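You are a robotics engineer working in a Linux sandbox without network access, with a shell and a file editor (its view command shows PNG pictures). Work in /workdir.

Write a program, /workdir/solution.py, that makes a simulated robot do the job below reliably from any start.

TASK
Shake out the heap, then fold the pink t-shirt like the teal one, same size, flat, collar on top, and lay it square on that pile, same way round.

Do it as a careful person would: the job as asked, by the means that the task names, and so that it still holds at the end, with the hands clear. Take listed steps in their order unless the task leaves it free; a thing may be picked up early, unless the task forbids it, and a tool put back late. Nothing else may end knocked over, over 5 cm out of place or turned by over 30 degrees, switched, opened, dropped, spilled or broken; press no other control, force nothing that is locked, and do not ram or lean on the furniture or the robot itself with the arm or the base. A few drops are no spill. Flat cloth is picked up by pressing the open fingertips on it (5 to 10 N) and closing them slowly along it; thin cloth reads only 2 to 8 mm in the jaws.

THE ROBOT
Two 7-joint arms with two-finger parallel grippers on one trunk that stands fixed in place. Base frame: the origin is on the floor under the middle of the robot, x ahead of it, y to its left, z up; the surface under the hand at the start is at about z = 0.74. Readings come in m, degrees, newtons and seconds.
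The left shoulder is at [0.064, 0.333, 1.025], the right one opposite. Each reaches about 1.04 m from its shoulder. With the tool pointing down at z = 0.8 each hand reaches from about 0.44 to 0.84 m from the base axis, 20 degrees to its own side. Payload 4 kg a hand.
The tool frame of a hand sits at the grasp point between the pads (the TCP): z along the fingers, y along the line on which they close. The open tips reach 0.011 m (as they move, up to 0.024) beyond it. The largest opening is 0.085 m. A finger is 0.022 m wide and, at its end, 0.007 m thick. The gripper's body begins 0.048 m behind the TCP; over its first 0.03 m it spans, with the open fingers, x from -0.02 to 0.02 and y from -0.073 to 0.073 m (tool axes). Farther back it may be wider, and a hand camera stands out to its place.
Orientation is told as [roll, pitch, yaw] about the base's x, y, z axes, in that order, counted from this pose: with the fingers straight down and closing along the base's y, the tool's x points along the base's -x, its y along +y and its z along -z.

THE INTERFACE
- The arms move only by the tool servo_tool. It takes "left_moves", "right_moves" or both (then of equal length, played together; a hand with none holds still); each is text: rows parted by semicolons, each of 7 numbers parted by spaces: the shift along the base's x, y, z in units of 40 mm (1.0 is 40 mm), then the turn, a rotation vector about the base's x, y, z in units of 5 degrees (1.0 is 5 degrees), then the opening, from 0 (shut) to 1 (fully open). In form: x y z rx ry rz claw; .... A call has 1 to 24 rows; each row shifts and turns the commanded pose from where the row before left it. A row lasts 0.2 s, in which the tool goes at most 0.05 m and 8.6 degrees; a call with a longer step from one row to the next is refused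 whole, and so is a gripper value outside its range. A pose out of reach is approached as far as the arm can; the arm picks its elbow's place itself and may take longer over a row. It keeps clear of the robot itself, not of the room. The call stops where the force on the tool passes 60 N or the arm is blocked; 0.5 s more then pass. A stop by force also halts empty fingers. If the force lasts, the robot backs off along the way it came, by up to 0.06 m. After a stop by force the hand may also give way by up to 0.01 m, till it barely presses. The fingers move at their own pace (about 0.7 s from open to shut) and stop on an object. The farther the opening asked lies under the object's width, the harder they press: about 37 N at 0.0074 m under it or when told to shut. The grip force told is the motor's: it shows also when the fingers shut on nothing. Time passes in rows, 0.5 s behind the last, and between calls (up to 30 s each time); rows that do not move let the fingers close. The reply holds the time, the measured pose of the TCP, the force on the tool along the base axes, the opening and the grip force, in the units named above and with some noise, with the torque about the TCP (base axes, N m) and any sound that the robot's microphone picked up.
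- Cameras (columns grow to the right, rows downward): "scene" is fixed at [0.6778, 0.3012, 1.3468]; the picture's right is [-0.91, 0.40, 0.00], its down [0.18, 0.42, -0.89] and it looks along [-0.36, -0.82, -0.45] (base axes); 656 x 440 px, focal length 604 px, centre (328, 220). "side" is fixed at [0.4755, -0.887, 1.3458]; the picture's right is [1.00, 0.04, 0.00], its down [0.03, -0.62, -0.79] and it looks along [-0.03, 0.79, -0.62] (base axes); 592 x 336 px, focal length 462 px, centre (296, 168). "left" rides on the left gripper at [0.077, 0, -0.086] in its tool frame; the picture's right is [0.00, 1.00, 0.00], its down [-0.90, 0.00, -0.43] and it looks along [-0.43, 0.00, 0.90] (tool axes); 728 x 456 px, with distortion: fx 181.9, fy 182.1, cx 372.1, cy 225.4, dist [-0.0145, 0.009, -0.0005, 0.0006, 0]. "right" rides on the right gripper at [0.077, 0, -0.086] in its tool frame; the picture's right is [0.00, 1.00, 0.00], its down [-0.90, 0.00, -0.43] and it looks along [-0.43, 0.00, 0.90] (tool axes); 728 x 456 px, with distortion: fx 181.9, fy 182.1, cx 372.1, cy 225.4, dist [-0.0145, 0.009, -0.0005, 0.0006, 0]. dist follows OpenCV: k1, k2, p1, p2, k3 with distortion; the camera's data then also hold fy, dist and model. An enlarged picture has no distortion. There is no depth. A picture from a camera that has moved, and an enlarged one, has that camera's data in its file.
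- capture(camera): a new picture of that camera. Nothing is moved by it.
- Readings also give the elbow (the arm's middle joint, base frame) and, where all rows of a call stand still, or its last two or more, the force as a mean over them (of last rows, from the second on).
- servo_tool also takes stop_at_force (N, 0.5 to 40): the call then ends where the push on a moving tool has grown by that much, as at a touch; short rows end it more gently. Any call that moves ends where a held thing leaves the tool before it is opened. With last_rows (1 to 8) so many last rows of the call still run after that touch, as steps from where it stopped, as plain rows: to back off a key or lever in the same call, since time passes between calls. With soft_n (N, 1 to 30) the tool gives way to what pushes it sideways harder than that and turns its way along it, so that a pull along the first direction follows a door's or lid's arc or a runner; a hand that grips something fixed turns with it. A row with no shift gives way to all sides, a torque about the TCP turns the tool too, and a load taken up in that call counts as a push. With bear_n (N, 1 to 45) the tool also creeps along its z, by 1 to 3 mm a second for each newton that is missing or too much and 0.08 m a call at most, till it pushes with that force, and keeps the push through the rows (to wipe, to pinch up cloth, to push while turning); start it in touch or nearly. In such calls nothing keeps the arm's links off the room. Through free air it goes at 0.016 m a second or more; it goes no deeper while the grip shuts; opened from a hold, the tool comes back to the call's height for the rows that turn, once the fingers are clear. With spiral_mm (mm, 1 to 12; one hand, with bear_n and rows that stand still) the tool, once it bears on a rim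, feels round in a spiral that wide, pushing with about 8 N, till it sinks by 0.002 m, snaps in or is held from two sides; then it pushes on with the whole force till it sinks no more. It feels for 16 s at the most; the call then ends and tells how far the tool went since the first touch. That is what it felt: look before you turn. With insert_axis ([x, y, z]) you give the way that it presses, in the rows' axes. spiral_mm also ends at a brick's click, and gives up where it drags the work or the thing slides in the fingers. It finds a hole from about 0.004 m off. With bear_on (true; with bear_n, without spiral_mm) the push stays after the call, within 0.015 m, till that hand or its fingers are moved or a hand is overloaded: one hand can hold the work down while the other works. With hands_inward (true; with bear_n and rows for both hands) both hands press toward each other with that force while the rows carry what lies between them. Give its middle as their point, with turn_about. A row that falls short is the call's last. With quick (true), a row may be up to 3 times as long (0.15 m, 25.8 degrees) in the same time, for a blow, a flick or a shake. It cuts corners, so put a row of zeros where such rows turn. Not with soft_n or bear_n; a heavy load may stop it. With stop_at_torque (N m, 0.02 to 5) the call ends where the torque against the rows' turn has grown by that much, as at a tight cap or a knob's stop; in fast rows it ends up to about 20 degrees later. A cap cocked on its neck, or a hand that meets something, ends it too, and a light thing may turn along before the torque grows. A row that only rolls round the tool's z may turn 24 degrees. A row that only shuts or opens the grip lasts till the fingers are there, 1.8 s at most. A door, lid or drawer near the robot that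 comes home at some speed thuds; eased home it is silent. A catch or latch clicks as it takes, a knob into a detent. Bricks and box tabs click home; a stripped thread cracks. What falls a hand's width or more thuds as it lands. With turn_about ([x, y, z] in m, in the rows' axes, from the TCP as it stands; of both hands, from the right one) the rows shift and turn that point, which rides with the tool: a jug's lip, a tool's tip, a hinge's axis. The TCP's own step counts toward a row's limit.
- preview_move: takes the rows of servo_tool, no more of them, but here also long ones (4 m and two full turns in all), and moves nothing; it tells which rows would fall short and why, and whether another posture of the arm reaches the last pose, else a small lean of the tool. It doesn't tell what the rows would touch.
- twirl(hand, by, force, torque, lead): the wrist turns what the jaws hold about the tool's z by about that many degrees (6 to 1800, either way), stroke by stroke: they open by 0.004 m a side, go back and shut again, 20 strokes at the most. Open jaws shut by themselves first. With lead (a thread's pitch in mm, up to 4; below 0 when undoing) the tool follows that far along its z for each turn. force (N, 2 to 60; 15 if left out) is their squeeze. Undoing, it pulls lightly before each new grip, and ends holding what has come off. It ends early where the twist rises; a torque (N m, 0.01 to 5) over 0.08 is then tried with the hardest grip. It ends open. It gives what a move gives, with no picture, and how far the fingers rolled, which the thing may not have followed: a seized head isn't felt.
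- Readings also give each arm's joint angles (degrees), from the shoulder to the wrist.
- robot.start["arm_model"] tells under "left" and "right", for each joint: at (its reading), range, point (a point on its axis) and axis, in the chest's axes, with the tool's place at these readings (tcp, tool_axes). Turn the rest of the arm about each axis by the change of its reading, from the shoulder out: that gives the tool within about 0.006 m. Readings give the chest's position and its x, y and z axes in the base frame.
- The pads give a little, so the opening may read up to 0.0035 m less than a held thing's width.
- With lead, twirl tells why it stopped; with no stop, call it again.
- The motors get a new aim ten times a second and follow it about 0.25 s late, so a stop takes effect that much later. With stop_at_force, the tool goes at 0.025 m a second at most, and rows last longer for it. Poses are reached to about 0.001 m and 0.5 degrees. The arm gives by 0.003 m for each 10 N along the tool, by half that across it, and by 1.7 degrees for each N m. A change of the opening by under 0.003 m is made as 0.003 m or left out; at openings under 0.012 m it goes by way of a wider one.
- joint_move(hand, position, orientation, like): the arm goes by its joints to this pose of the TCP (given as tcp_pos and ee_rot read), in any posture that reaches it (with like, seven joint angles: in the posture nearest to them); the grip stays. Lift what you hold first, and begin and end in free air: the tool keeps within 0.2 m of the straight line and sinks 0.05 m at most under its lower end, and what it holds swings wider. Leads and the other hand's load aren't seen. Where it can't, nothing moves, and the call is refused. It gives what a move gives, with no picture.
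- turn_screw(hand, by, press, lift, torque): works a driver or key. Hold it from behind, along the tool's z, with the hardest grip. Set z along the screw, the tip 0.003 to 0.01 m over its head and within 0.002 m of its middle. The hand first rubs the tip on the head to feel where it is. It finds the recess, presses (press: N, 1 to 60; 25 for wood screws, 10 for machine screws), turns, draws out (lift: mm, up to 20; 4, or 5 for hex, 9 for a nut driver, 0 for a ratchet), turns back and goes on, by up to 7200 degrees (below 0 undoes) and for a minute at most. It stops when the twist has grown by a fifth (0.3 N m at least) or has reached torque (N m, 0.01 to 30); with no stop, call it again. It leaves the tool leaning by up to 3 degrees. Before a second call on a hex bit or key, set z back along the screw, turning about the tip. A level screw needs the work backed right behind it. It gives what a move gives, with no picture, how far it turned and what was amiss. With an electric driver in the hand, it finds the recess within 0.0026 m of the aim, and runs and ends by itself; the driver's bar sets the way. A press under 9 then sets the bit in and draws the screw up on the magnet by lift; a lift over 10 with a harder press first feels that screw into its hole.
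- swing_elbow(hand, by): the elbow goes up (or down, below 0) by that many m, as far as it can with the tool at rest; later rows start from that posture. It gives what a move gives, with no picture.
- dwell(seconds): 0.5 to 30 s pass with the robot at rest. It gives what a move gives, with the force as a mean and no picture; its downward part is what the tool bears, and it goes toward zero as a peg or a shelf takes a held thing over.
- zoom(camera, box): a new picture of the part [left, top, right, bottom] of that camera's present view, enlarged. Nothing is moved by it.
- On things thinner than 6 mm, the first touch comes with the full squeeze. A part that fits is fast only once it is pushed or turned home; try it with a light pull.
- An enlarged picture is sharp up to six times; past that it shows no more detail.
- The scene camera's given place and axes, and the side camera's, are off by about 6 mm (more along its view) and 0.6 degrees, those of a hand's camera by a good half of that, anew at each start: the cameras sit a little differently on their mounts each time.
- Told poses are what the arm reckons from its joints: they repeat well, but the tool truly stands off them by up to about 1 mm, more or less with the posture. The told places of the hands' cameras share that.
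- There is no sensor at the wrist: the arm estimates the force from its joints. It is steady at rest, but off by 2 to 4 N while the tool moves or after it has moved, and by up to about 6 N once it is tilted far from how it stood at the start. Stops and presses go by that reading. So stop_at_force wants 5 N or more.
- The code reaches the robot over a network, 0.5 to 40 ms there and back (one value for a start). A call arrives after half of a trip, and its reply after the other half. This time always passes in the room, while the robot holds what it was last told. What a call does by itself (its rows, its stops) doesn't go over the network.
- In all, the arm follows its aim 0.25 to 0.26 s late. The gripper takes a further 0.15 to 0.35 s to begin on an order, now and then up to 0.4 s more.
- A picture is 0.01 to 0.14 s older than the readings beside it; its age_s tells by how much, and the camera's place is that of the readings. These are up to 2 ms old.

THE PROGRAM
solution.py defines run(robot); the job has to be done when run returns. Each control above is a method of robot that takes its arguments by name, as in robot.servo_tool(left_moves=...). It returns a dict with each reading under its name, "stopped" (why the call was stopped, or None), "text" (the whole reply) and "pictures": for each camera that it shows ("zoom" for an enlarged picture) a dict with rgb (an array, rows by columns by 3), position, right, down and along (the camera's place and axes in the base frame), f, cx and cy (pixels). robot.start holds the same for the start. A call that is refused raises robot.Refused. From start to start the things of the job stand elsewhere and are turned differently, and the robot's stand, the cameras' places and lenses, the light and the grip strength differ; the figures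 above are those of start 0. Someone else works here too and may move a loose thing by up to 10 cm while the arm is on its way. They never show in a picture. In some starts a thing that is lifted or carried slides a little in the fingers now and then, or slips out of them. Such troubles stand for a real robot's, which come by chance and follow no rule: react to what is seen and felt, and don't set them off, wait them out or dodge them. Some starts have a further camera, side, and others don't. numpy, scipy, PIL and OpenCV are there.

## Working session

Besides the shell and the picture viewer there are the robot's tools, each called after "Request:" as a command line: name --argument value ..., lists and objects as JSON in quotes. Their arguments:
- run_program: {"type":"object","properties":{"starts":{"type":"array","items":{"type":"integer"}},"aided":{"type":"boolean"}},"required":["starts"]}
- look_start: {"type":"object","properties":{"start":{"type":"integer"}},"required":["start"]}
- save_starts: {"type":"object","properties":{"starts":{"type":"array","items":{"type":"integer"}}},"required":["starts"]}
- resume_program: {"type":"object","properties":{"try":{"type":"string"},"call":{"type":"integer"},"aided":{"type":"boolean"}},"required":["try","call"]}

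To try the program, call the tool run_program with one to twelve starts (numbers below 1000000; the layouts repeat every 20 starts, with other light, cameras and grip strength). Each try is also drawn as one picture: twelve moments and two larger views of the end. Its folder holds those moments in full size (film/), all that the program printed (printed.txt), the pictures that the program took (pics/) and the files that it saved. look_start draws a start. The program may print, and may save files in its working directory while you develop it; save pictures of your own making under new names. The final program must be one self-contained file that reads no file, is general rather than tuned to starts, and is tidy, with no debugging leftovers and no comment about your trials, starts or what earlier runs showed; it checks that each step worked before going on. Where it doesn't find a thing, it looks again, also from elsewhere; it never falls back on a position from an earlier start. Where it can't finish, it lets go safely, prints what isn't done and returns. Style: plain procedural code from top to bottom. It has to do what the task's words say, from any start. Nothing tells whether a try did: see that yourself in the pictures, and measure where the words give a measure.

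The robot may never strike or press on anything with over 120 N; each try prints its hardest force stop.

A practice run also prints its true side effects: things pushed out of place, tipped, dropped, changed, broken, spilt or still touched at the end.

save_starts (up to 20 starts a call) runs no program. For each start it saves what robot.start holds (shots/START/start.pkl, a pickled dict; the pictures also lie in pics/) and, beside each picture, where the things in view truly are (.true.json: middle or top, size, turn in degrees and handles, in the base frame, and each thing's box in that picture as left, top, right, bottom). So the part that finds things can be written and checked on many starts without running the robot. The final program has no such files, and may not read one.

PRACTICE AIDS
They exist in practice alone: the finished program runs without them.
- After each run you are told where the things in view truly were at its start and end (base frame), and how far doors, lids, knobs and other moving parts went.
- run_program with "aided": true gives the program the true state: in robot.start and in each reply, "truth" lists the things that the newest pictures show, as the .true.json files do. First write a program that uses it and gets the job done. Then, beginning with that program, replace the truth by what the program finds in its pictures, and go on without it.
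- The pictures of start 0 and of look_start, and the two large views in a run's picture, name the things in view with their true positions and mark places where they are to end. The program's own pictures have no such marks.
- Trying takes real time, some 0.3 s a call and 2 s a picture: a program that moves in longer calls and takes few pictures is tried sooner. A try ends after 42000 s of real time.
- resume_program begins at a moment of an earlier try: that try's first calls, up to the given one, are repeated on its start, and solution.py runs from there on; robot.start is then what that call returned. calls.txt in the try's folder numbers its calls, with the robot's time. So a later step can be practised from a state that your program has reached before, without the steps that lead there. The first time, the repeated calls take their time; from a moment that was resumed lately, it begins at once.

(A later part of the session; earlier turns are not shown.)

```bash
cd /workdir; ls runs/009_start8 runs/009_start8/film | head -90; cat dev/brief.sh; cat dev/draw.py; cat dev/logs.py; bash dev/brief.sh runs/009_start8 | head -200
```

```text
runs/009_start8:
calls.txt
film
film.png
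log.txt
pics
printed.txt
solution.py
v01_pile.pkl
v01_pile.png
v02_pile.pkl
v02_pile.png
v03_tip.pkl
v03_tip.png
v04_tip.pkl
v04_tip.png
v05_tip.pkl
v05_tip.png
v06_tip.pkl
v06_tip.png
v07_tip.pkl
v07_tip.png
v08_side.pkl
v08_side.png
v09_fold_side.pkl
v09_fold_side.png
v10_half.pkl
v10_half.png
v11_pile.pkl
v11_pile.png
v12_lift.pkl
v12_lift.png
v13_result.pkl
v13_result.png
v14_result.pkl
v14_result.png
v15_result.pkl
v15_result.png

runs/009_start8/film:
00_0s.png
01_31s.png
02_70s.png
03_101s.png
04_133s.png
05_190s.png
06_242s.png
07_339s.png
08_354s.png
09_387s.png
10_433s.png
11_452s.png
grep -v "^ *pic" $1/log.txt | grep "^\[\|  [lr]:\|SHORT\|TROUBLE" | sed 's/F\[.*q\[/q[/; s/real.*(/(/; s/\(0\.[0-9][0-9]\)[0-9]*/\1/g; s/\(1\.[0-9][0-9]\)[0-9]*/\1/g; s/,//g' | tr -s ' ' | tr '\n' ' ' | sed 's/ \[\([a-z ]*[a-z]\) /\n[\1 /g'
import sys,pickle,glob; sys.path.insert(0,'/workdir/dev')
import util,numpy as np,cv2
import main as M
def px(p): return (int(round((p.imag-M.Y0)/M.RES)),int(round((p.real-M.X0)/M.RES)))
def show(a,x0=0.12,x1=0.86,y0=-1.15,y1=-0.1):
    return np.ascontiguousarray(a[int((x0-M.X0)/M.RES):int((x1-M.X0)/M.RES),int((y0-M.Y0)/M.RES):int((y1-M.Y0)/M.RES)][::-1,::-1])
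def draw(view,fit=None,spots=(),text='',tr=None,box=()):
    im=np.clip(view,0,255).astype(np.uint8).copy()
    if fit:
        q=M.both_sides(M.dots(M.OUTLINE,0.012)[0]); z=M.on_table(fit,q)[0]; over=M.beside(fit['origin']+fit['axis']*q,fit['fold'])<0
        for p,o in zip(z,over): cv2.circle(im,px(p),1,(0,160,0) if o else (0,0,255),-1)
    for p in spots: cv2.circle(im,px(p),5,(255,255,0),1)
    if tr and 'own_corners' in tr:
        for p,c in zip(tr['own_corners']+[tr['neck']],[(0,0,0),(0,0,0),(255,255,255),(255,255,255),(0,255,255)]): cv2.drawMarker(im,px(complex(*p[:2])),c,cv2.MARKER_CROSS,7)
    im=show(im,*box)
    for i,s in enumerate(text.split('\n')): cv2.putText(im,s,(3,14+16*i),0,0.48,(0,0,0),1)
    return im
def kept(f):
    return (cv2.imread(f)[...,::-1].astype(np.float32),)+pickle.load(open(f[:-4]+'.pkl','rb'))
def setup():
    M.now.update(table=0.74,top=0.779,shoulder={'left':np.array([0.064,0.333,1.025]),'right':np.array([0.064,-0.333,1.025])})
def sheet(runs,n=5,w=None,skip=('pile',),only=None):
    ims=[]
    for r in runs:
        for f in sorted(glob.glob(r+'/v*.png')):
            tag=f.split('/v')[-1][:-4]
            if any(s in tag for s in skip) or (only and not any(s in tag for s in only)): continue
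            v,fit,spots,tr,cr=kept(f)
            ims.append(draw(v,fit,spots,r.split('start')[-1]+' '+tag+(f" {fit['score']:.2f}" if fit else '')+(f" open {tr.get('lies_open')}" if tr else ''),tr,(0.12,0.86,-0.75,0.3) if 'result' in tag else ()))
    util.save('/workdir/view/a.png',util.tile(ims,n,w))
if __name__=='__main__': sheet(sys.argv[2:],int(sys.argv[1]),380)
import re,glob,numpy as np
def calls(run):
    out=[]
    for l in open(run+'/log.txt'):
        m=re.match(r"\[(.*?) ?(\d+)?r?\] real (\d+) sim ([\d.]+) \(\+([\d.]+)\)(.*)",l)
        if m: out.append(dict(tag=m[1],rows=int(m[2] or 0),real=int(m[3]),t=float(m[4]),dt=float(m[5]),stop=m[6].strip(),h={}))
        m=re.match(r"\s+([lr]):\[(.*?)\] F\[(.*?)\] w([\d.-]+) g([\d.-]+) q\[(.*?)\] \[(.*?)\]",l)
        if m: f=lambda s:np.array([float(v) for v in s.replace(',',' ').split()]); out[-1]['h'][m[1]]=dict(p=f(m[2]),F=f(m[3]),w=float(m[4]),g=float(m[5]),q=f(m[6]),o=f(m[7]))
    return out
[lookout] (+10.0)   l:[0.43 0.0 1.18] q[30 28 -30 46 19 106 -51] [0. 5. 0.] [lookout] (+9.5)   r:[0.41 -0.61 1.24] q[-50 23 -19 43 5 112 35] [0. 5. 0.]
[feel 5r] (+3.2)   r:[0.42 -0.85 0.82] q[-56 56 -2 58 2 66 0] [-55. 0. 0.]
[feel 1r] (+1.9)   r:[0.41 -0.84 0.78] q[-56 58 -2 61 2 61 0] [-55. 0. 0.]
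[feel 24r] (right hand): the force on the tool changed by as much as was asked; the commanded pose now lies on the row's line as far along as the tool got   r:[0.41 -0.85 0.76] q[-56 60 -2 61 2 59 0] [-55. 0. 0.]  SHORT 0.02 ["stopped in row 14 (right hand): the force on the tool changed by as much as was asked; the commanded pose now lies on the row's line as far along as the tool got"]
[feel 2r] (+1.2)   r:[0.41 -0.85 0.96] q[-56 50 -1 46 1 85 0] [-55. -0. 0.]
[feel 4r] (+2.2)   l:[0.43 -0.06 0.86] q[27 47 -36 80 30 63 -22] [-47. 0. 0.]
[feel 1r] (+1.9)   l:[0.43 -0.06 0.82] q[28 50 -35 82 31 58 -23] [-47. 0. 0.]
[feel 24r] (left hand): the force on the tool changed by as much as was asked; the commanded pose now lies on the row's line as far along as the tool got   l:[0.43 -0.06 0.80] q[28 52 -34 83 32 55 -24] [-47. 0. 0.]  SHORT 0.02 ["stopped in row 15 (left hand): the force on the tool changed by as much as was asked; the commanded pose now lies on the row's line as far along as the tool got"]
[feel 2r] (+1.8)   l:[0.43 -0.06 0.99] q[29 39 -35 67 22 81 -14] [-47. -0. 0.] [lookout] (+2.6)   l:[0.43 0.00 1.18] q[30 28 -30 46 18 105 -51] [0. 5. 0.] [ 1r] (+1.7)   l:[0.43 0.00 1.18] q[30 28 -30 46 19 106 -51] [0. 5. 0.] [lookout] (+2.2)   l:[0.43 0.00 1.18] q[30 28 -30 46 19 106 -51] [0. 5. 0.] [lookout] (+2.5)   r:[0.41 -0.62 1.24] q[-50 22 -17 43 4 111 36] [0. 5. 0.] [ 1r] (+1.5)   r:[0.41 -0.61 1.24] q[-50 23 -17 43 4 111 36] [0. 5. 0.]
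[watch 5r] (+4.3)   l:[0.51 -0.02 1.18] q[-43 37 -89 114 49 -5 -10] [-62. 75. 0.]
[over 6r] (+2.1)   r:[0.71 -0.43 0.78] q[-14 63 -13 51 12 67 -6] [-9. 0. 0.]
[down 2r] (+0.9)   r:[0.71 -0.43 0.76] q[-14 65 -14 52 14 64 -7] [-9. 0. 0.]
[shut 8r] (+3.6)   r:[0.71 -0.43 0.76] q[-14 64 -14 52 14 64 -7] [-9. 0. 0.]
[shut on 2r] (+1.1)   r:[0.71 -0.43 0.76] q[-14 64 -14 52 14 64 -7] [-9. 0. 0.] TROUBLE the cloth is not in the fingers
[empty 2r] (+0.9)   r:[0.71 -0.43 0.81] q[-14 61 -14 51 14 70 -6] [-9. 0. 0.]
[clear 2r] (+1.0)   r:[0.70 -0.43 0.96] q[-13 54 -14 36 12 89 -4] [-9. 1. 0.] [lookout] (+6.2)   l:[0.43 -0.00 1.18] q[29 28 -32 46 19 105 -51] [0. 5. 0.] [lookout] (+2.8)   r:[0.41 -0.62 1.23] q[-50 23 -17 43 4 111 35] [0. 5. 0.] [ 1r] (+1.2)   r:[0.41 -0.61 1.23] q[-50 22 -17 43 4 111 35] [0. 5. 0.]
[watch 5r] (+3.8)   l:[0.51 -0.02 1.18] q[-42 37 -89 114 46 -4 -7] [-62. 75. 0.]
[over 6r] (+2.1)   r:[0.70 -0.43 0.78] q[-15 61 -14 54 13 66 -11] [-14. 0. 0.]
[down 2r] (+0.9)   r:[0.70 -0.43 0.76] q[-15 63 -13 55 13 62 -11] [-14. 0. 0.]
[shut 8r] (+3.6)   r:[0.70 -0.43 0.76] q[-15 63 -13 55 13 63 -12] [-14. 0. 0.]
[shut on 2r] (+0.9)   r:[0.70 -0.43 0.76] q[-15 63 -13 56 13 63 -12] [-14. 0. 0.] TROUBLE the cloth is not in the fingers
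[empty 2r] (+1.5)   r:[0.70 -0.43 0.81] q[-15 60 -13 53 12 68 -11] [-14. 0. 0.]
[clear 2r] (+0.9)   r:[0.7 -0.43 0.96] q[-13 53 -10 38 8 89 -8] [-14. 0. 0.] [lookout] (+6.3)   l:[0.43 0.00 1.18] q[29 28 -32 46 19 105 -52] [0. 5. 0.] [lookout] (+2.8)   r:[0.41 -0.62 1.24] q[-50 23 -17 43 4 111 35] [0. 5. 0.] [ 1r] (+1.2)   r:[0.41 -0.62 1.24] q[-50 23 -17 43 4 111 36] [0. 5. 0.]
[watch 5r] (+3.6)   l:[0.51 -0.02 1.18] q[-43 37 -89 114 47 -4 -8] [-62. 75. 0.]
[over 7r] (+2.1)   r:[0.67 -0.34 0.78] q[-13 58 -25 66 24 61 35] [49. 0. 0.]
[down 2r] (+0.9)   r:[0.67 -0.34 0.76] q[-12 60 -24 68 25 57 34] [49. 0. 0.]
[shut 8r] (+3.4)   r:[0.67 -0.34 0.76] q[-12 60 -24 67 25 58 35] [49. 0. 0.]
[shut on 2r] (+0.9)   r:[0.67 -0.34 0.76] q[-12 60 -24 67 25 58 35] [49. 0. 0.]
[hang 18r] (+5.5)   r:[0.52 -0.51 1.60] q[-38 2 -17 34 1 70 0] [-21. 73. 0.]
[bundle 12r] (+4.4)   r:[0.49 -0.98 0.82] q[-56 68 4 34 -4 62 2] [-56. 17. -0.]
[let go 10r] (+4.3)   r:[0.49 -1.01 0.98] q[-57 56 4 34 -4 63 3] [-56. 28. -0.] [lookout] (+6.4)   l:[0.43 0.00 1.18] q[28 29 -33 46 20 106 -52] [0. 5. 0.] [lookout] (+3.9)   r:[0.41 -0.62 1.23] q[-49 22 -16 43 4 111 36] [0. 5. 0.] [ 1r] (+1.0)   r:[0.41 -0.62 1.23] q[-49 23 -16 42 4 112 36] [0. 5. 0.]
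[watch 5r] (+3.5)   l:[0.51 -0.02 1.18] q[-43 37 -89 114 46 -5 -7] [-62. 75. 0.]
[over 6r] (+2.6)   r:[0.44 -0.37 0.78] q[8 36 22 117 -24 32 -31] [-61. 0. 0.]
[down 2r] (+1.0)   r:[0.44 -0.37 0.76] q[7 39 20 117 -26 29 -29] [-61. 0. 0.]
[shut 8r] (+6.9)   r:[0.44 -0.37 0.76] q[7 38 20 117 -26 28 -29] [-61. 0. 0.]
[shut on 2r] (+1.4)   r:[0.45 -0.37 0.76] q[7 38 20 117 -26 28 -30] [-61. 0. 0.]
[hang 18r] (+5.9)   r:[0.52 -0.51 1.60] q[-2 1 23 36 -4 70 2] [-21. 73. 0.]
[drag 7r] (+3.0)   r:[0.52 -0.55 1.27] q[-5 8 26 64 -6 79 5] [-25. 30. 0.]   l:[0.41 -0.22 1.00] q[27 44 -58 76 49 54 -27] [-62. 28. 0.]
[over 3r] (+1.9)   l:[0.51 -0.34 0.79] q[38 80 -64 35 55 60 18] [-85. 25. 0.]
[down 2r] (+0.9)   l:[0.51 -0.34 0.77] q[38 82 -63 35 55 58 18] [-85. 24. 0.]
[shut 8r] (+3.5)   l:[0.51 -0.34 0.77] q[38 82 -64 34 56 59 18] [-85. 24. 0.]
[shut on 2r] (+1.0)   l:[0.51 -0.34 0.77] q[38 82 -64 34 56 59 18] [-85. 24. 0.]
[spread 6r] (+2.2)   l:[0.35 -0.25 1.35] q[24 25 -69 56 36 59 -13] [-68. 55. 0.]   r:[0.35 -0.88 1.35] q[-44 23 40 35 -21 84 2] [-67. 41. 1.]
[lay 11r] (+3.1)   l:[0.66 -0.26 0.78] q[33 75 -41 40 50 45 -19] [-45. 30. 0.]   r:[0.66 -0.87 0.78] q[-35 66 20 53 -30 34 17] [-42. 30. 0.]
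[let go 10r] (+4.0)   l:[0.69 -0.26 0.94] q[32 66 -45 35 49 52 -14] [-45. 37. 0.]   r:[0.69 -0.88 0.95] q[-34 60 25 36 -26 56 8] [-42. 32. 0.] [lookout] (+4.1)   l:[0.43 -0.00 1.18] q[29 28 -32 46 20 105 -52] [0. 5. 0.] [ 1r] (+1.4)   l:[0.43 -0.00 1.18] q[29 28 -32 46 20 105 -52] [0. 5. 0.] [lookout] (+3.5)   r:[0.41 -0.62 1.23] q[-51 22 -19 44 5 110 35] [0. 5. 0.] [ 1r] (+2.1)   r:[0.41 -0.62 1.24] q[-50 23 -19 43 5 111 35] [0. 5. 0.]
[watch 5r] (+4.2)   l:[0.51 -0.02 1.18] q[-43 37 -89 114 46 -4 -6] [-62. 75. 0.]
[over 6r] (+2.5)   r:[0.39 -0.32 0.78] q[-7 35 3 118 -19 39 -27] [-53. -14. 0.]
[down 2r] (+2.0)   r:[0.39 -0.33 0.76] q[-8 39 2 118 -20 36 -25] [-52. -15. 0.]
[shut 8r] (+3.7)   r:[0.39 -0.33 0.76] q[-8 38 2 118 -20 37 -25] [-52. -15. 0.]
[shut on 2r] (+1.0)   r:[0.39 -0.33 0.76] q[-8 38 2 118 -20 37 -25] [-52. -15. 0.]
[hang 18r] (+6.0)   r:[0.52 -0.51 1.60] q[-20 2 3 35 -2 70 1] [-21. 73. 0.]
[drag 7r] (+2.3)   r:[0.52 -0.55 1.27] q[-22 8 5 64 -2 78 2] [-25. 30. 0.]   l:[0.41 -0.23 1.00] q[27 44 -59 75 50 55 -27] [-62. 28. 0.]
[over 3r] (+1.7)   l:[0.49 -0.29 0.79] q[42 76 -51 34 50 70 -1] [-68. 12. 0.]
[down 2r] (+0.9)   l:[0.49 -0.29 0.76] q[42 77 -50 36 50 68 -2] [-68. 12. 0.]
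[shut 8r] (+7.0)   l:[0.49 -0.29 0.77] q[43 77 -50 35 50 68 -1] [-68. 12. 0.]
[shut on 2r] (+0.9)   l:[0.49 -0.29 0.77] q[43 77 -50 35 50 68 -1] [-68. 12. 0.]
[spread 6r] (+2.0)   l:[0.35 -0.25 1.35] q[23 26 -73 56 42 60 -16] [-68. 55. 0.]   r:[0.35 -0.88 1.35] q[-51 22 20 36 -9 82 -2] [-67. 41. 1.]
[stretch 1r] (+0.7)   r:[0.35 -0.91 1.35] q[-54 24 20 34 -11 79 -1] [-67. 44. 1.]
[stretch 1r] (+0.7)   r:[0.35 -0.93 1.35] q[-56 25 20 34 -12 74 0] [-67. 47. 1.]
[stretch 1r] (+0.9)   r:[0.35 -0.96 1.35] q[-58 27 19 35 -14 69 2] [-67. 50. 2.]
[lay 11r] (+2.9)   l:[0.66 -0.26 0.78] q[33 76 -45 40 55 46 -20] [-45. 30. 0.]   r:[0.66 -0.96 0.78] q[-44 74 11 35 -15 38 6] [-46. 34. 0.]
[let go 10r] (+4.1)   l:[0.69 -0.26 0.94] q[32 66 -46 35 50 53 -15] [-45. 37. 0.]   r:[0.69 -0.96 0.95] q[-42 63 12 35 -14 41 4] [-46. 42. 0.] [lookout] (+4.1)   l:[0.43 -0.00 1.18] q[29 28 -32 46 19 105 -51] [0. 5. 0.] [ 1r] (+1.5)   l:[0.43 -0.00 1.18] q[29 28 -32 46 19 105 -51] [0. 5. 0.] [lookout] (+4.3)   r:[0.41 -0.61 1.23] q[-50 23 -19 43 5 111 35] [0. 5. 0.] [ 1r] (+1.7)   r:[0.41 -0.61 1.23] q[-50 23 -19 43 5 111 35] [0. 5. 0.]
[over 7r] (+5.7)   l:[0.65 -0.27 0.78] q[23 84 -65 34 42 48 39] [-83. 39. 0.]   r:[0.29 -0.66 0.78] q[-44 36 16 114 -17 32 -38] [-109. 0. 0.]
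[down 2r] (+1.0)   l:[0.65 -0.27 0.76] q[24 86 -65 34 42 46 41] [-83. 39. 0.]   r:[0.29 -0.66 0.76] q[-46 39 14 115 -19 28 -36] [-109. 0. 0.]
[shut 8r] (+4.3)   l:[0.65 -0.27 0.76] q[23 86 -65 34 42 46 40] [-83. 39. 0.]   r:[0.29 -0.66 0.76] q[-45 39 14 115 -19 28 -37] [-109. 0. 0.]
[shut on 2r] (+0.9)   l:[0.65 -0.27 0.76] q[23 86 -65 34 42 46 40] [-83. 39. 0.]   r:[0.29 -0.66 0.76] q[-45 39 14 115 -19 28 -37] [-109. 0. 0.]
[lift 8r] (+3.1)   l:[0.39 -0.24 1.37] q[22 31 -73 45 34 65 1] [-75. 55. 0.]   r:[0.39 -0.75 1.37] q[-31 17 23 35 4 94 -21] [-73. 37. 3.]
[stretch 1r] (+0.7)   r:[0.39 -0.78 1.37] q[-35 18 23 35 2 91 -19] [-73. 39. 3.]
[stretch 1r] (+0.7)   r:[0.39 -0.81 1.37] q[-38 19 23 35 0 87 -17] [-73. 41. 4.]
[swing 11r] (+3.3)   l:[0.24 -0.26 0.78] q[53 61 -42 71 43 58 -14] [-85. 5. 0.]   r:[0.25 -0.82 0.78] q[-61 46 13 92 -13 42 -5] [-85. 2. 0.]
[let go 10r] (+3.2)   l:[0.21 -0.26 0.95] q[55 50 -47 61 36 77 -10] [-85. 5. 0.]   r:[0.22 -0.82 0.95] q[-61 31 17 83 -9 65 -6] [-85. 2. 0.] [lookout] (+2.8)   l:[0.43 -0.0 1.19] q[30 28 -29 46 18 105 -51] [0. 5. 0.] [ 1r] (+1.5)   l:[0.43 0.0 1.18] q[30 28 -29 46 18 105 -51] [0. 5. 0.] [lookout] (+3.8)   r:[0.41 -0.61 1.23] q[-49 23 -17 43 4 111 35] [0. 5. 0.] [ 1r] (+1.4)   r:[0.41 -0.61 1.24] q[-49 23 -17 43 4 111 35] [0. 5. 0.]
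[over 6r] (+5.1)   l:[0.55 -0.25 0.78] q[34 76 -51 35 42 66 28] [-87. 16. 0.]   r:[0.57 -0.84 0.78] q[-42 69 5 35 0 72 -45] [-88. 6. 0.]
[down 2r] (+0.9)   l:[0.55 -0.25 0.76] q[34 78 -50 35 42 65 28] [-87. 16. 0.]   r:[0.57 -0.84 0.76] q[-42 71 4 34 0 70 -45] [-88. 5. 0.]
[shut 8r] (+7.0)   l:[0.55 -0.25 0.76] q[34 78 -50 34 42 65 28] [-87. 16. 0.]   r:[0.57 -0.84 0.76] q[-42 71 5 34 -1 71 -45] [-88. 5. 0.]
[shut on 2r] (+0.9)   l:[0.55 -0.25 0.76] q[34 78 -50 34 42 65 28] [-87. 16. 0.]   r:[0.57 -0.84 0.76] q[-42 71 5 34 -1 71 -45] [-88. 5. 0.]
[lift 7r] (+2.1)   l:[0.39 -0.24 1.37] q[23 29 -68 46 29 64 3] [-75. 55. 0.]   r:[0.39 -0.83 1.37] q[-47 20 7 35 9 83 -20] [-73. 43. 4.]
[swing 10r] (+3.4)   l:[0.41 -0.25 0.78] q[44 69 -44 50 42 68 7] [-85. 5. 0.]   r:[0.41 -0.84 0.78] q[-54 56 3 66 -2 55 -28] [-85. 2. 0.]
[let go 10r] (+3.9)   l:[0.38 -0.26 0.95] q[48 59 -47 40 38 87 9] [-85. 5. 0.]   r:[0.38 -0.85 0.95] q[-56 44 4 58 -2 76 -26] [-85. 2. 0.] [lookout] (+3.8)   l:[0.43 -0.00 1.18] q[28 29 -33 46 20 106 -52] [0. 5. 0.] [ 1r] (+2.1)   l:[0.43 0.00 1.19] q[28 29 -33 46 20 106 -52] [0. 5. 0.] [lookout] (+4.5)   r:[0.41 -0.62 1.23] q[-50 23 -18 43 4 111 35] [0. 5. 0.] [ 1r] (+1.3)   r:[0.41 -0.61 1.24] q[-50 23 -18 43 4 111 35] [0. 5. 0.]
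[over 5r] (+2.7)   r:[0.42 -0.87 0.79] q[-60 62 -10 52 10 67 42] [-9. 0. 0.]
[down 2r] (+0.9)   r:[0.42 -0.87 0.76] q[-60 64 -10 53 10 64 42] [-9. 0. 0.]
[shut 8r] (+2.8)   r:[0.43 -0.87 0.76] q[-60 64 -10 53 10 64 42] [-9. 0. 0.]
[shut on 2r] (+0.9)   r:[0.43 -0.87 0.76] q[-60 64 -10 53 10 64 41] [-9. 0. 0.]
[carry 17r] (+4.0)   r:[0.42 -0.22 0.78] q[8 35 -11 118 12 29 -37] [-9. -1. 0.]
[let go 10r] (+3.3)   r:[0.42 -0.19 0.95] q[10 17 -13 104 4 60 -33] [-9. -1. 0.] [lookout] (+0.8)   l:[0.43 -0.0 1.19] q[29 28 -32 46 19 106 -51] [0. 5. 0.] [lookout] (+4.3)   r:[0.41 -0.62 1.23] q[-50 23 -17 43 4 111 35] [0. 5. 0.] [ 1r] (+1.4)   r:[0.41 -0.62 1.23] q[-50 23 -17 43 4 111 35] [0. 5. 0.]
[over 6r] (+4.9)   l:[0.37 -0.24 0.78] q[72 63 29 53 -28 70 -124] [77. 0. 0.]   r:[0.37 -0.49 0.79] q[-61 41 -37 116 22 37 102] [90. 12. 0.]
[down 2r] (+0.9)   l:[0.38 -0.24 0.76] q[72 65 29 54 -28 67 -123] [77. 0. 0.]   r:[0.37 -0.49 0.76] q[-61 44 -36 117 24 34 103] [91. 13. 0.]
[shut 8r] (+4.2)   l:[0.38 -0.24 0.77] q[72 64 29 53 -28 67 -123] [77. 0. 0.]   r:[0.37 -0.49 0.77] q[-61 44 -36 116 23 35 103] [91. 13. 0.]
[shut on 2r] (+0.9)   l:[0.38 -0.24 0.77] q[72 64 29 53 -28 67 -124] [77. 0. 0.]   r:[0.37 -0.49 0.77] q[-61 44 -36 116 23 35 103] [91. 13. 0.]
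[lift 9r] (+3.8)   l:[0.46 -0.23 1.33] q[67 28 34 37 -26 73 -124] [ 89. -36. -31.]   r:[0.45 -0.49 1.33] q[-73 4 -44 57 -11 93 115] [ 89. 0. -30.]
[turn 4r] (+1.8)   l:[0.54 -0.11 1.33] q[82 23 48 53 3 62 -100] [ 47. 20. -50.]   r:[0.37 -0.30 1.33] q[-63 -10 -38 63 -24 106 62] [ 47. 22. -10.]
[over pile 7r] (+2.4)   l:[0.56 0.03 1.29] q[30 7 15 75 -32 55 -26] [ 5. 29. -45.]   r:[0.32 -0.00 1.30] q[-73 -26 -65 62 -48 107 -15] [ 5. 16. 20.]
[flap 8r] (+2.4)   l:[0.58 -0.18 1.08] q[58 33 19 70 -6 37 -55] [ 5. 30. -30.]   r:[0.35 -0.21 1.08] q[-88 -9 -82 101 -24 83 14] [ 5. 0. 15.]
[panel 9r] (+2.7)   l:[0.57 0.09 0.82] q[4 45 -12 91 -24 39 1] [ 5. 0. -25.]   r:[0.32 0.07 0.82] q[-91 -62 -113 83 -46 79 -15] [ 5. -3. -12.]
[let go 10r] (+4.1)   l:[0.57 0.12 0.99] q[2 31 -10 80 -21 64 -7] [ 5. 0. -25.]   r:[0.32 0.10 0.99] q[-93 -52 -109 62 -38 101 -24] [ 5. -3. -12.] [lookout] (+5.8)   r:[0.41 -0.61 1.24] q[-51 23 -20 43 6 111 34] [0. 5. 0.] [ 1r] (+1.3)   r:[0.41 -0.61 1.24] q[-51 23 -20 43 6 111 34] [0. 5. 0.] [lookout] (+3.0)   l:[0.43 -0.00 1.18] q[29 28 -31 46 19 105 -51] [0. 5. 0.] [ 1r] (+1.5)   l:[0.43 -0.00 1.18] q[29 28 -31 46 19 105 -51] [0. 5. 0.]
[over 8r] (+5.4)   l:[0.57 0.08 0.82] q[13 50 -24 75 22 59 -46] [5. 0. 0.]   r:[0.32 0.05 0.82] q[32 43 -37 98 32 50 -78] [5. 0. 0.]
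[down 2r] (+1.6)   l:[0.57 0.07 0.80] q[13 52 -24 77 22 55 -46] [5. 0. 0.]   r:[0.32 0.05 0.80] q[34 45 -35 98 34 48 -80] [5. 0. 0.]
[shut 8r] (+3.7)   l:[0.57 0.07 0.81] q[13 52 -25 76 23 56 -47] [5. 0. 0.]   r:[0.32 0.05 0.81] q[34 44 -35 98 34 48 -79] [5. 0. 0.]
[shut on 2r] (+1.0)   l:[0.57 0.07 0.81] q[13 52 -25 76 23 56 -47] [5. 0. 0.]   r:[0.32 0.05 0.81] q[33 44 -35 99 34 48 -79] [5. 0. 0.]
[lift again 9r] (+3.0)   l:[0.57 -0.00 1.32] q[-2 13 -37 65 -6 54 -46] [ 5. 29. -45.]   r:[0.33 -0.04 1.32] q[-59 -9 -79 59 -22 99 -28] [ 5. 16. 20.]
[over pile 2r] (+1.1)   l:[0.58 0.04 1.29] q[-15 12 -41 72 -15 51 -35] [ 5. 29. -45.]   r:[0.33 0.00 1.30] q[-72 -14 -90 60 -28 96 -28] [ 5. 16. 20.]
[flap 8r] (+2.3)   l:[0.59 -0.17 1.08] q[37 34 -17 69 28 39 -76] [ 5. 30. -30.]   r:[0.36 -0.21 1.08] q[-52 3 -60 100 -13 78 -1] [ 5. 0. 15.]
[panel 9r] (+3.5)   l:[0.58 0.09 0.82] q[-13 54 -43 88 15 39 -30] [ 5. 0. -25.]   r:[0.33 0.07 0.82] q[38 52 -38 82 34 71 -79] [ 5. -3. -12.]
[let go 10r] (+4.1)   l:[0.58 0.12 0.99] q[-19 41 -51 77 9 62 -29] [ 5. 0. -25.]   r:[0.33 0.10 0.99] q[42 45 -41 60 28 96 -73] [ 5. -3. -12.] [lookout] (+6.9)   r:[0.41 -0.62 1.23] q[-52 23 -22 43 6 111 34] [0. 5. 0.] [ 1r] (+1.5)   r:[0.41 -0.62 1.23] q[-52 23 -22 43 6 111 34] [0. 5. 0.] [lookout] (+2.9)   l:[0.43 -0.0 1.18] q[29 28 -32 46 19 105 -51] [0. 5. 0.] [ 1r] (+2.3)   l:[0.43 0.0 1.18] q[29 28 -32 46 19 105 -51] [0. 5. 0.]
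[over 8r] (+5.5)   l:[0.58 0.08 0.82] q[12 51 -25 73 22 60 -44] [5. 0. 0.]   r:[0.33 0.06 0.82] q[32 44 -37 96 32 51 -77] [5. 0. 0.]
[down 2r] (+1.0)   l:[0.58 0.08 0.80] q[13 53 -24 74 22 58 -45] [5. 0. 0.]   r:[0.33 0.06 0.80] q[34 45 -35 97 33 49 -79] [5. 0. 0.]
[shut 8r] (+6.9)   l:[0.59 0.08 0.81] q[13 52 -24 74 22 58 -45] [5. 0. 0.]   r:[0.33 0.06 0.81] q[33 45 -36 97 34 49 -79] [5. 0. 0.]
[shut on 2r] (+1.0)   l:[0.59 0.08 0.81] q[13 52 -24 74 22 58 -45] [5. 0. 0.]   r:[0.33 0.06 0.81] q[33 45 -36 97 34 49 -79] [5. 0. 0.]
[lift again 9r] (+3.1)   l:[0.58 -0.00 1.32] q[-3 16 -40 63 -4 55 -47] [ 5. 29. -45.]   r:[0.33 -0.04 1.32] q[-67 -7 -90 58 -20 99 -29] [ 5. 16. 20.]
[over pile 3r] (+1.1)   l:[0.58 0.05 1.29] q[-17 12 -42 72 -16 52 -34] [ 5. 29. -45.]   r:[0.33 0.01 1.30] q[-74 -14 -94 59 -27 96 -30] [ 5. 16. 20.]
[flap 9r] (+2.9)   l:[0.60 -0.19 1.05] q[38 38 -16 68 30 38 -78] [ 5. 30. -30.]   r:[0.36 -0.23 1.05] q[-47 3 -53 105 -13 74 3] [ 5. 0. 15.]
[panel 8r] (+3.4)   l:[0.59 0.08 0.82] q[-11 55 -44 86 18 41 -32] [ 5. 0. -25.]   r:[0.33 0.05 0.82] q[38 50 -35 84 32 68 -77] [ 5. -3. -12.]
[let go 10r] (+4.0)   l:[0.58 0.11 0.99] q[-16 42 -50 75 10 63 -30] [ 5. 0. -25.]   r:[0.33 0.08 0.99] q[41 42 -39 64 26 94 -72] [ 5. -3. -12.] [lookout] (+6.1)   r:[0.41 -0.62 1.23] q[-51 23 -21 43 6 111 34] [0. 5. 0.] [ 1r] (+2.3)   r:[0.41 -0.62 1.23] q[-51 23 -21 43 6 111 34] [0. 5. 0.] [lookout] (+2.9)   l:[0.43 0.00 1.18] q[29 28 -32 46 19 105 -51] [0. 5. 0.] [ 1r] (+2.1)   l:[0.43 -0.00 1.19] q[29 28 -32 46 19 106 -51] [0. 5. 0.] 
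```

View /workdir/start0/pics/000_scene.png

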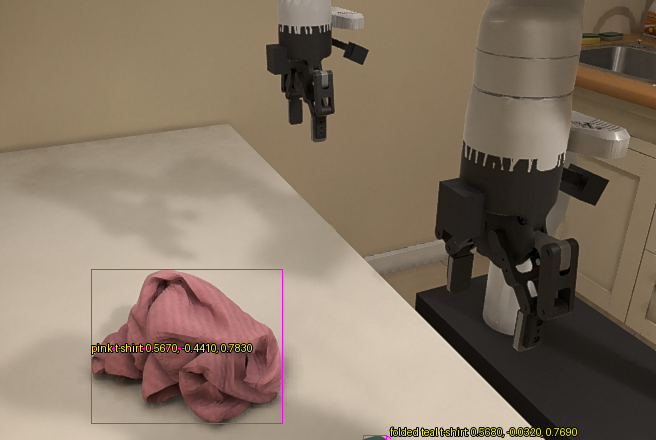

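```bash
cd /workdir; python3 dev/draw.py 5 runs/009_start8 runs/009_start2; cat dev/util.py
```

```text
import numpy as np, cv2, json, pickle, glob
def load(png):
    c=json.load(open(png[:-4]+'.json'))
    c={k:(np.array(v) if isinstance(v,list) else v) for k,v in c.items()}
    c['rgb']=cv2.imread(png)[:,:,::-1].copy()
    return c
def project(c,P):
    P=np.asarray(P,float); d=P-np.asarray(c['position'])
    z=d@np.asarray(c['along']); z=np.where(z>1e-3,z,np.nan)
    x=d@np.asarray(c['right'])/z; y=d@np.asarray(c['down'])/z
    if 'dist' in c and c['dist'] is not None:
        k1,k2,p1,p2,k3=c['dist']; r2=x*x+y*y; r2=np.where(r2>7,np.nan,r2)
        s=1+k1*r2+k2*r2*r2+k3*r2**3
        x,y=x*s+2*p1*x*y+p2*(r2+2*x*x), y*s+p1*(r2+2*y*y)+2*p2*x*y
    return np.stack([c['f']*x+c['cx'],c.get('fy',c['f'])*y+c['cy']],-1)
def ortho(c,z,x0=0.1,x1=1.0,y0=-1.5,y1=0.5,res=0.002):
    xs=np.arange(x1,x0,-res); ys=np.arange(y1,y0,-res)
    X,Y=np.meshgrid(xs,ys,indexing='ij')
    uv=np.nan_to_num(project(c,np.stack([X,Y,np.full_like(X,z)],-1)),nan=-9).astype(np.float32)
    return cv2.remap(c['rgb'],uv[...,0],uv[...,1],cv2.INTER_LINEAR)
def grid(im,x1=1.0,y1=0.5,res=0.002,step=0.1):
    im=im.copy()
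    for x in np.arange(np.floor(x1/step)*step,x1-im.shape[0]*res,-step):
        r=int(round((x1-x)/res)); cv2.line(im,(0,r),(8,r),(255,255,0),1); cv2.putText(im,f'{x:.1f}',(10,r+4),0,0.35,(255,255,0),1)
    for y in np.arange(np.floor(y1/step)*step,y1-im.shape[1]*res,-step):
        r=int(round((y1-y)/res)); cv2.line(im,(r,0),(r,8),(255,255,0),1); cv2.putText(im,f'{y:.1f}',(r-12,20),0,0.35,(255,255,0),1)
    return im
def save(name,rgb): cv2.imwrite(name,np.ascontiguousarray(rgb[:,:,::-1]))
def tile(ims,n,w=None):
    if w: ims=[cv2.resize(i,(w,int(i.shape[0]*w/i.shape[1])),interpolation=cv2.INTER_AREA) for i in ims]
    H=max(i.shape[0] for i in ims);W=max(i.shape[1] for i in ims)
    out=np.zeros((H*((len(ims)+n-1)//n),W*n,3),np.uint8)
    for k,i in enumerate(ims): out[k//n*H:k//n*H+i.shape[0],k%n*W:k%n*W+i.shape[1]]=i
    return out
import re,ast,os
def pics(run):
    out=[]
    for l in open(run+'/log.txt'):
        m=re.match(r"\s+pic (\S+) (.*?) ?(\{.*\})?\s*$",l)
        if m: out.append((run+'/pics/'+m[1],m[2].strip(),ast.literal_eval(m[3]) if m[3] else None))
    return out
def marks(im,t,x1,y1,res):
    if not t: return im
    for p,n in zip(t['own_corners']+[t['neck']],['H1','H2','S1','S2','N']):
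        c=(int((y1-p[1])/res),int((x1-p[0])/res)); cv2.circle(im,c,2,(0,0,255),-1); cv2.putText(im,n,(c[0]+3,c[1]-3),0,0.38,(0,0,160),1)
    return im
def label(im,s):
    im=im.copy(); cv2.putText(im,s,(3,im.shape[0]-5),0,0.45,(255,255,255),1); return im
```

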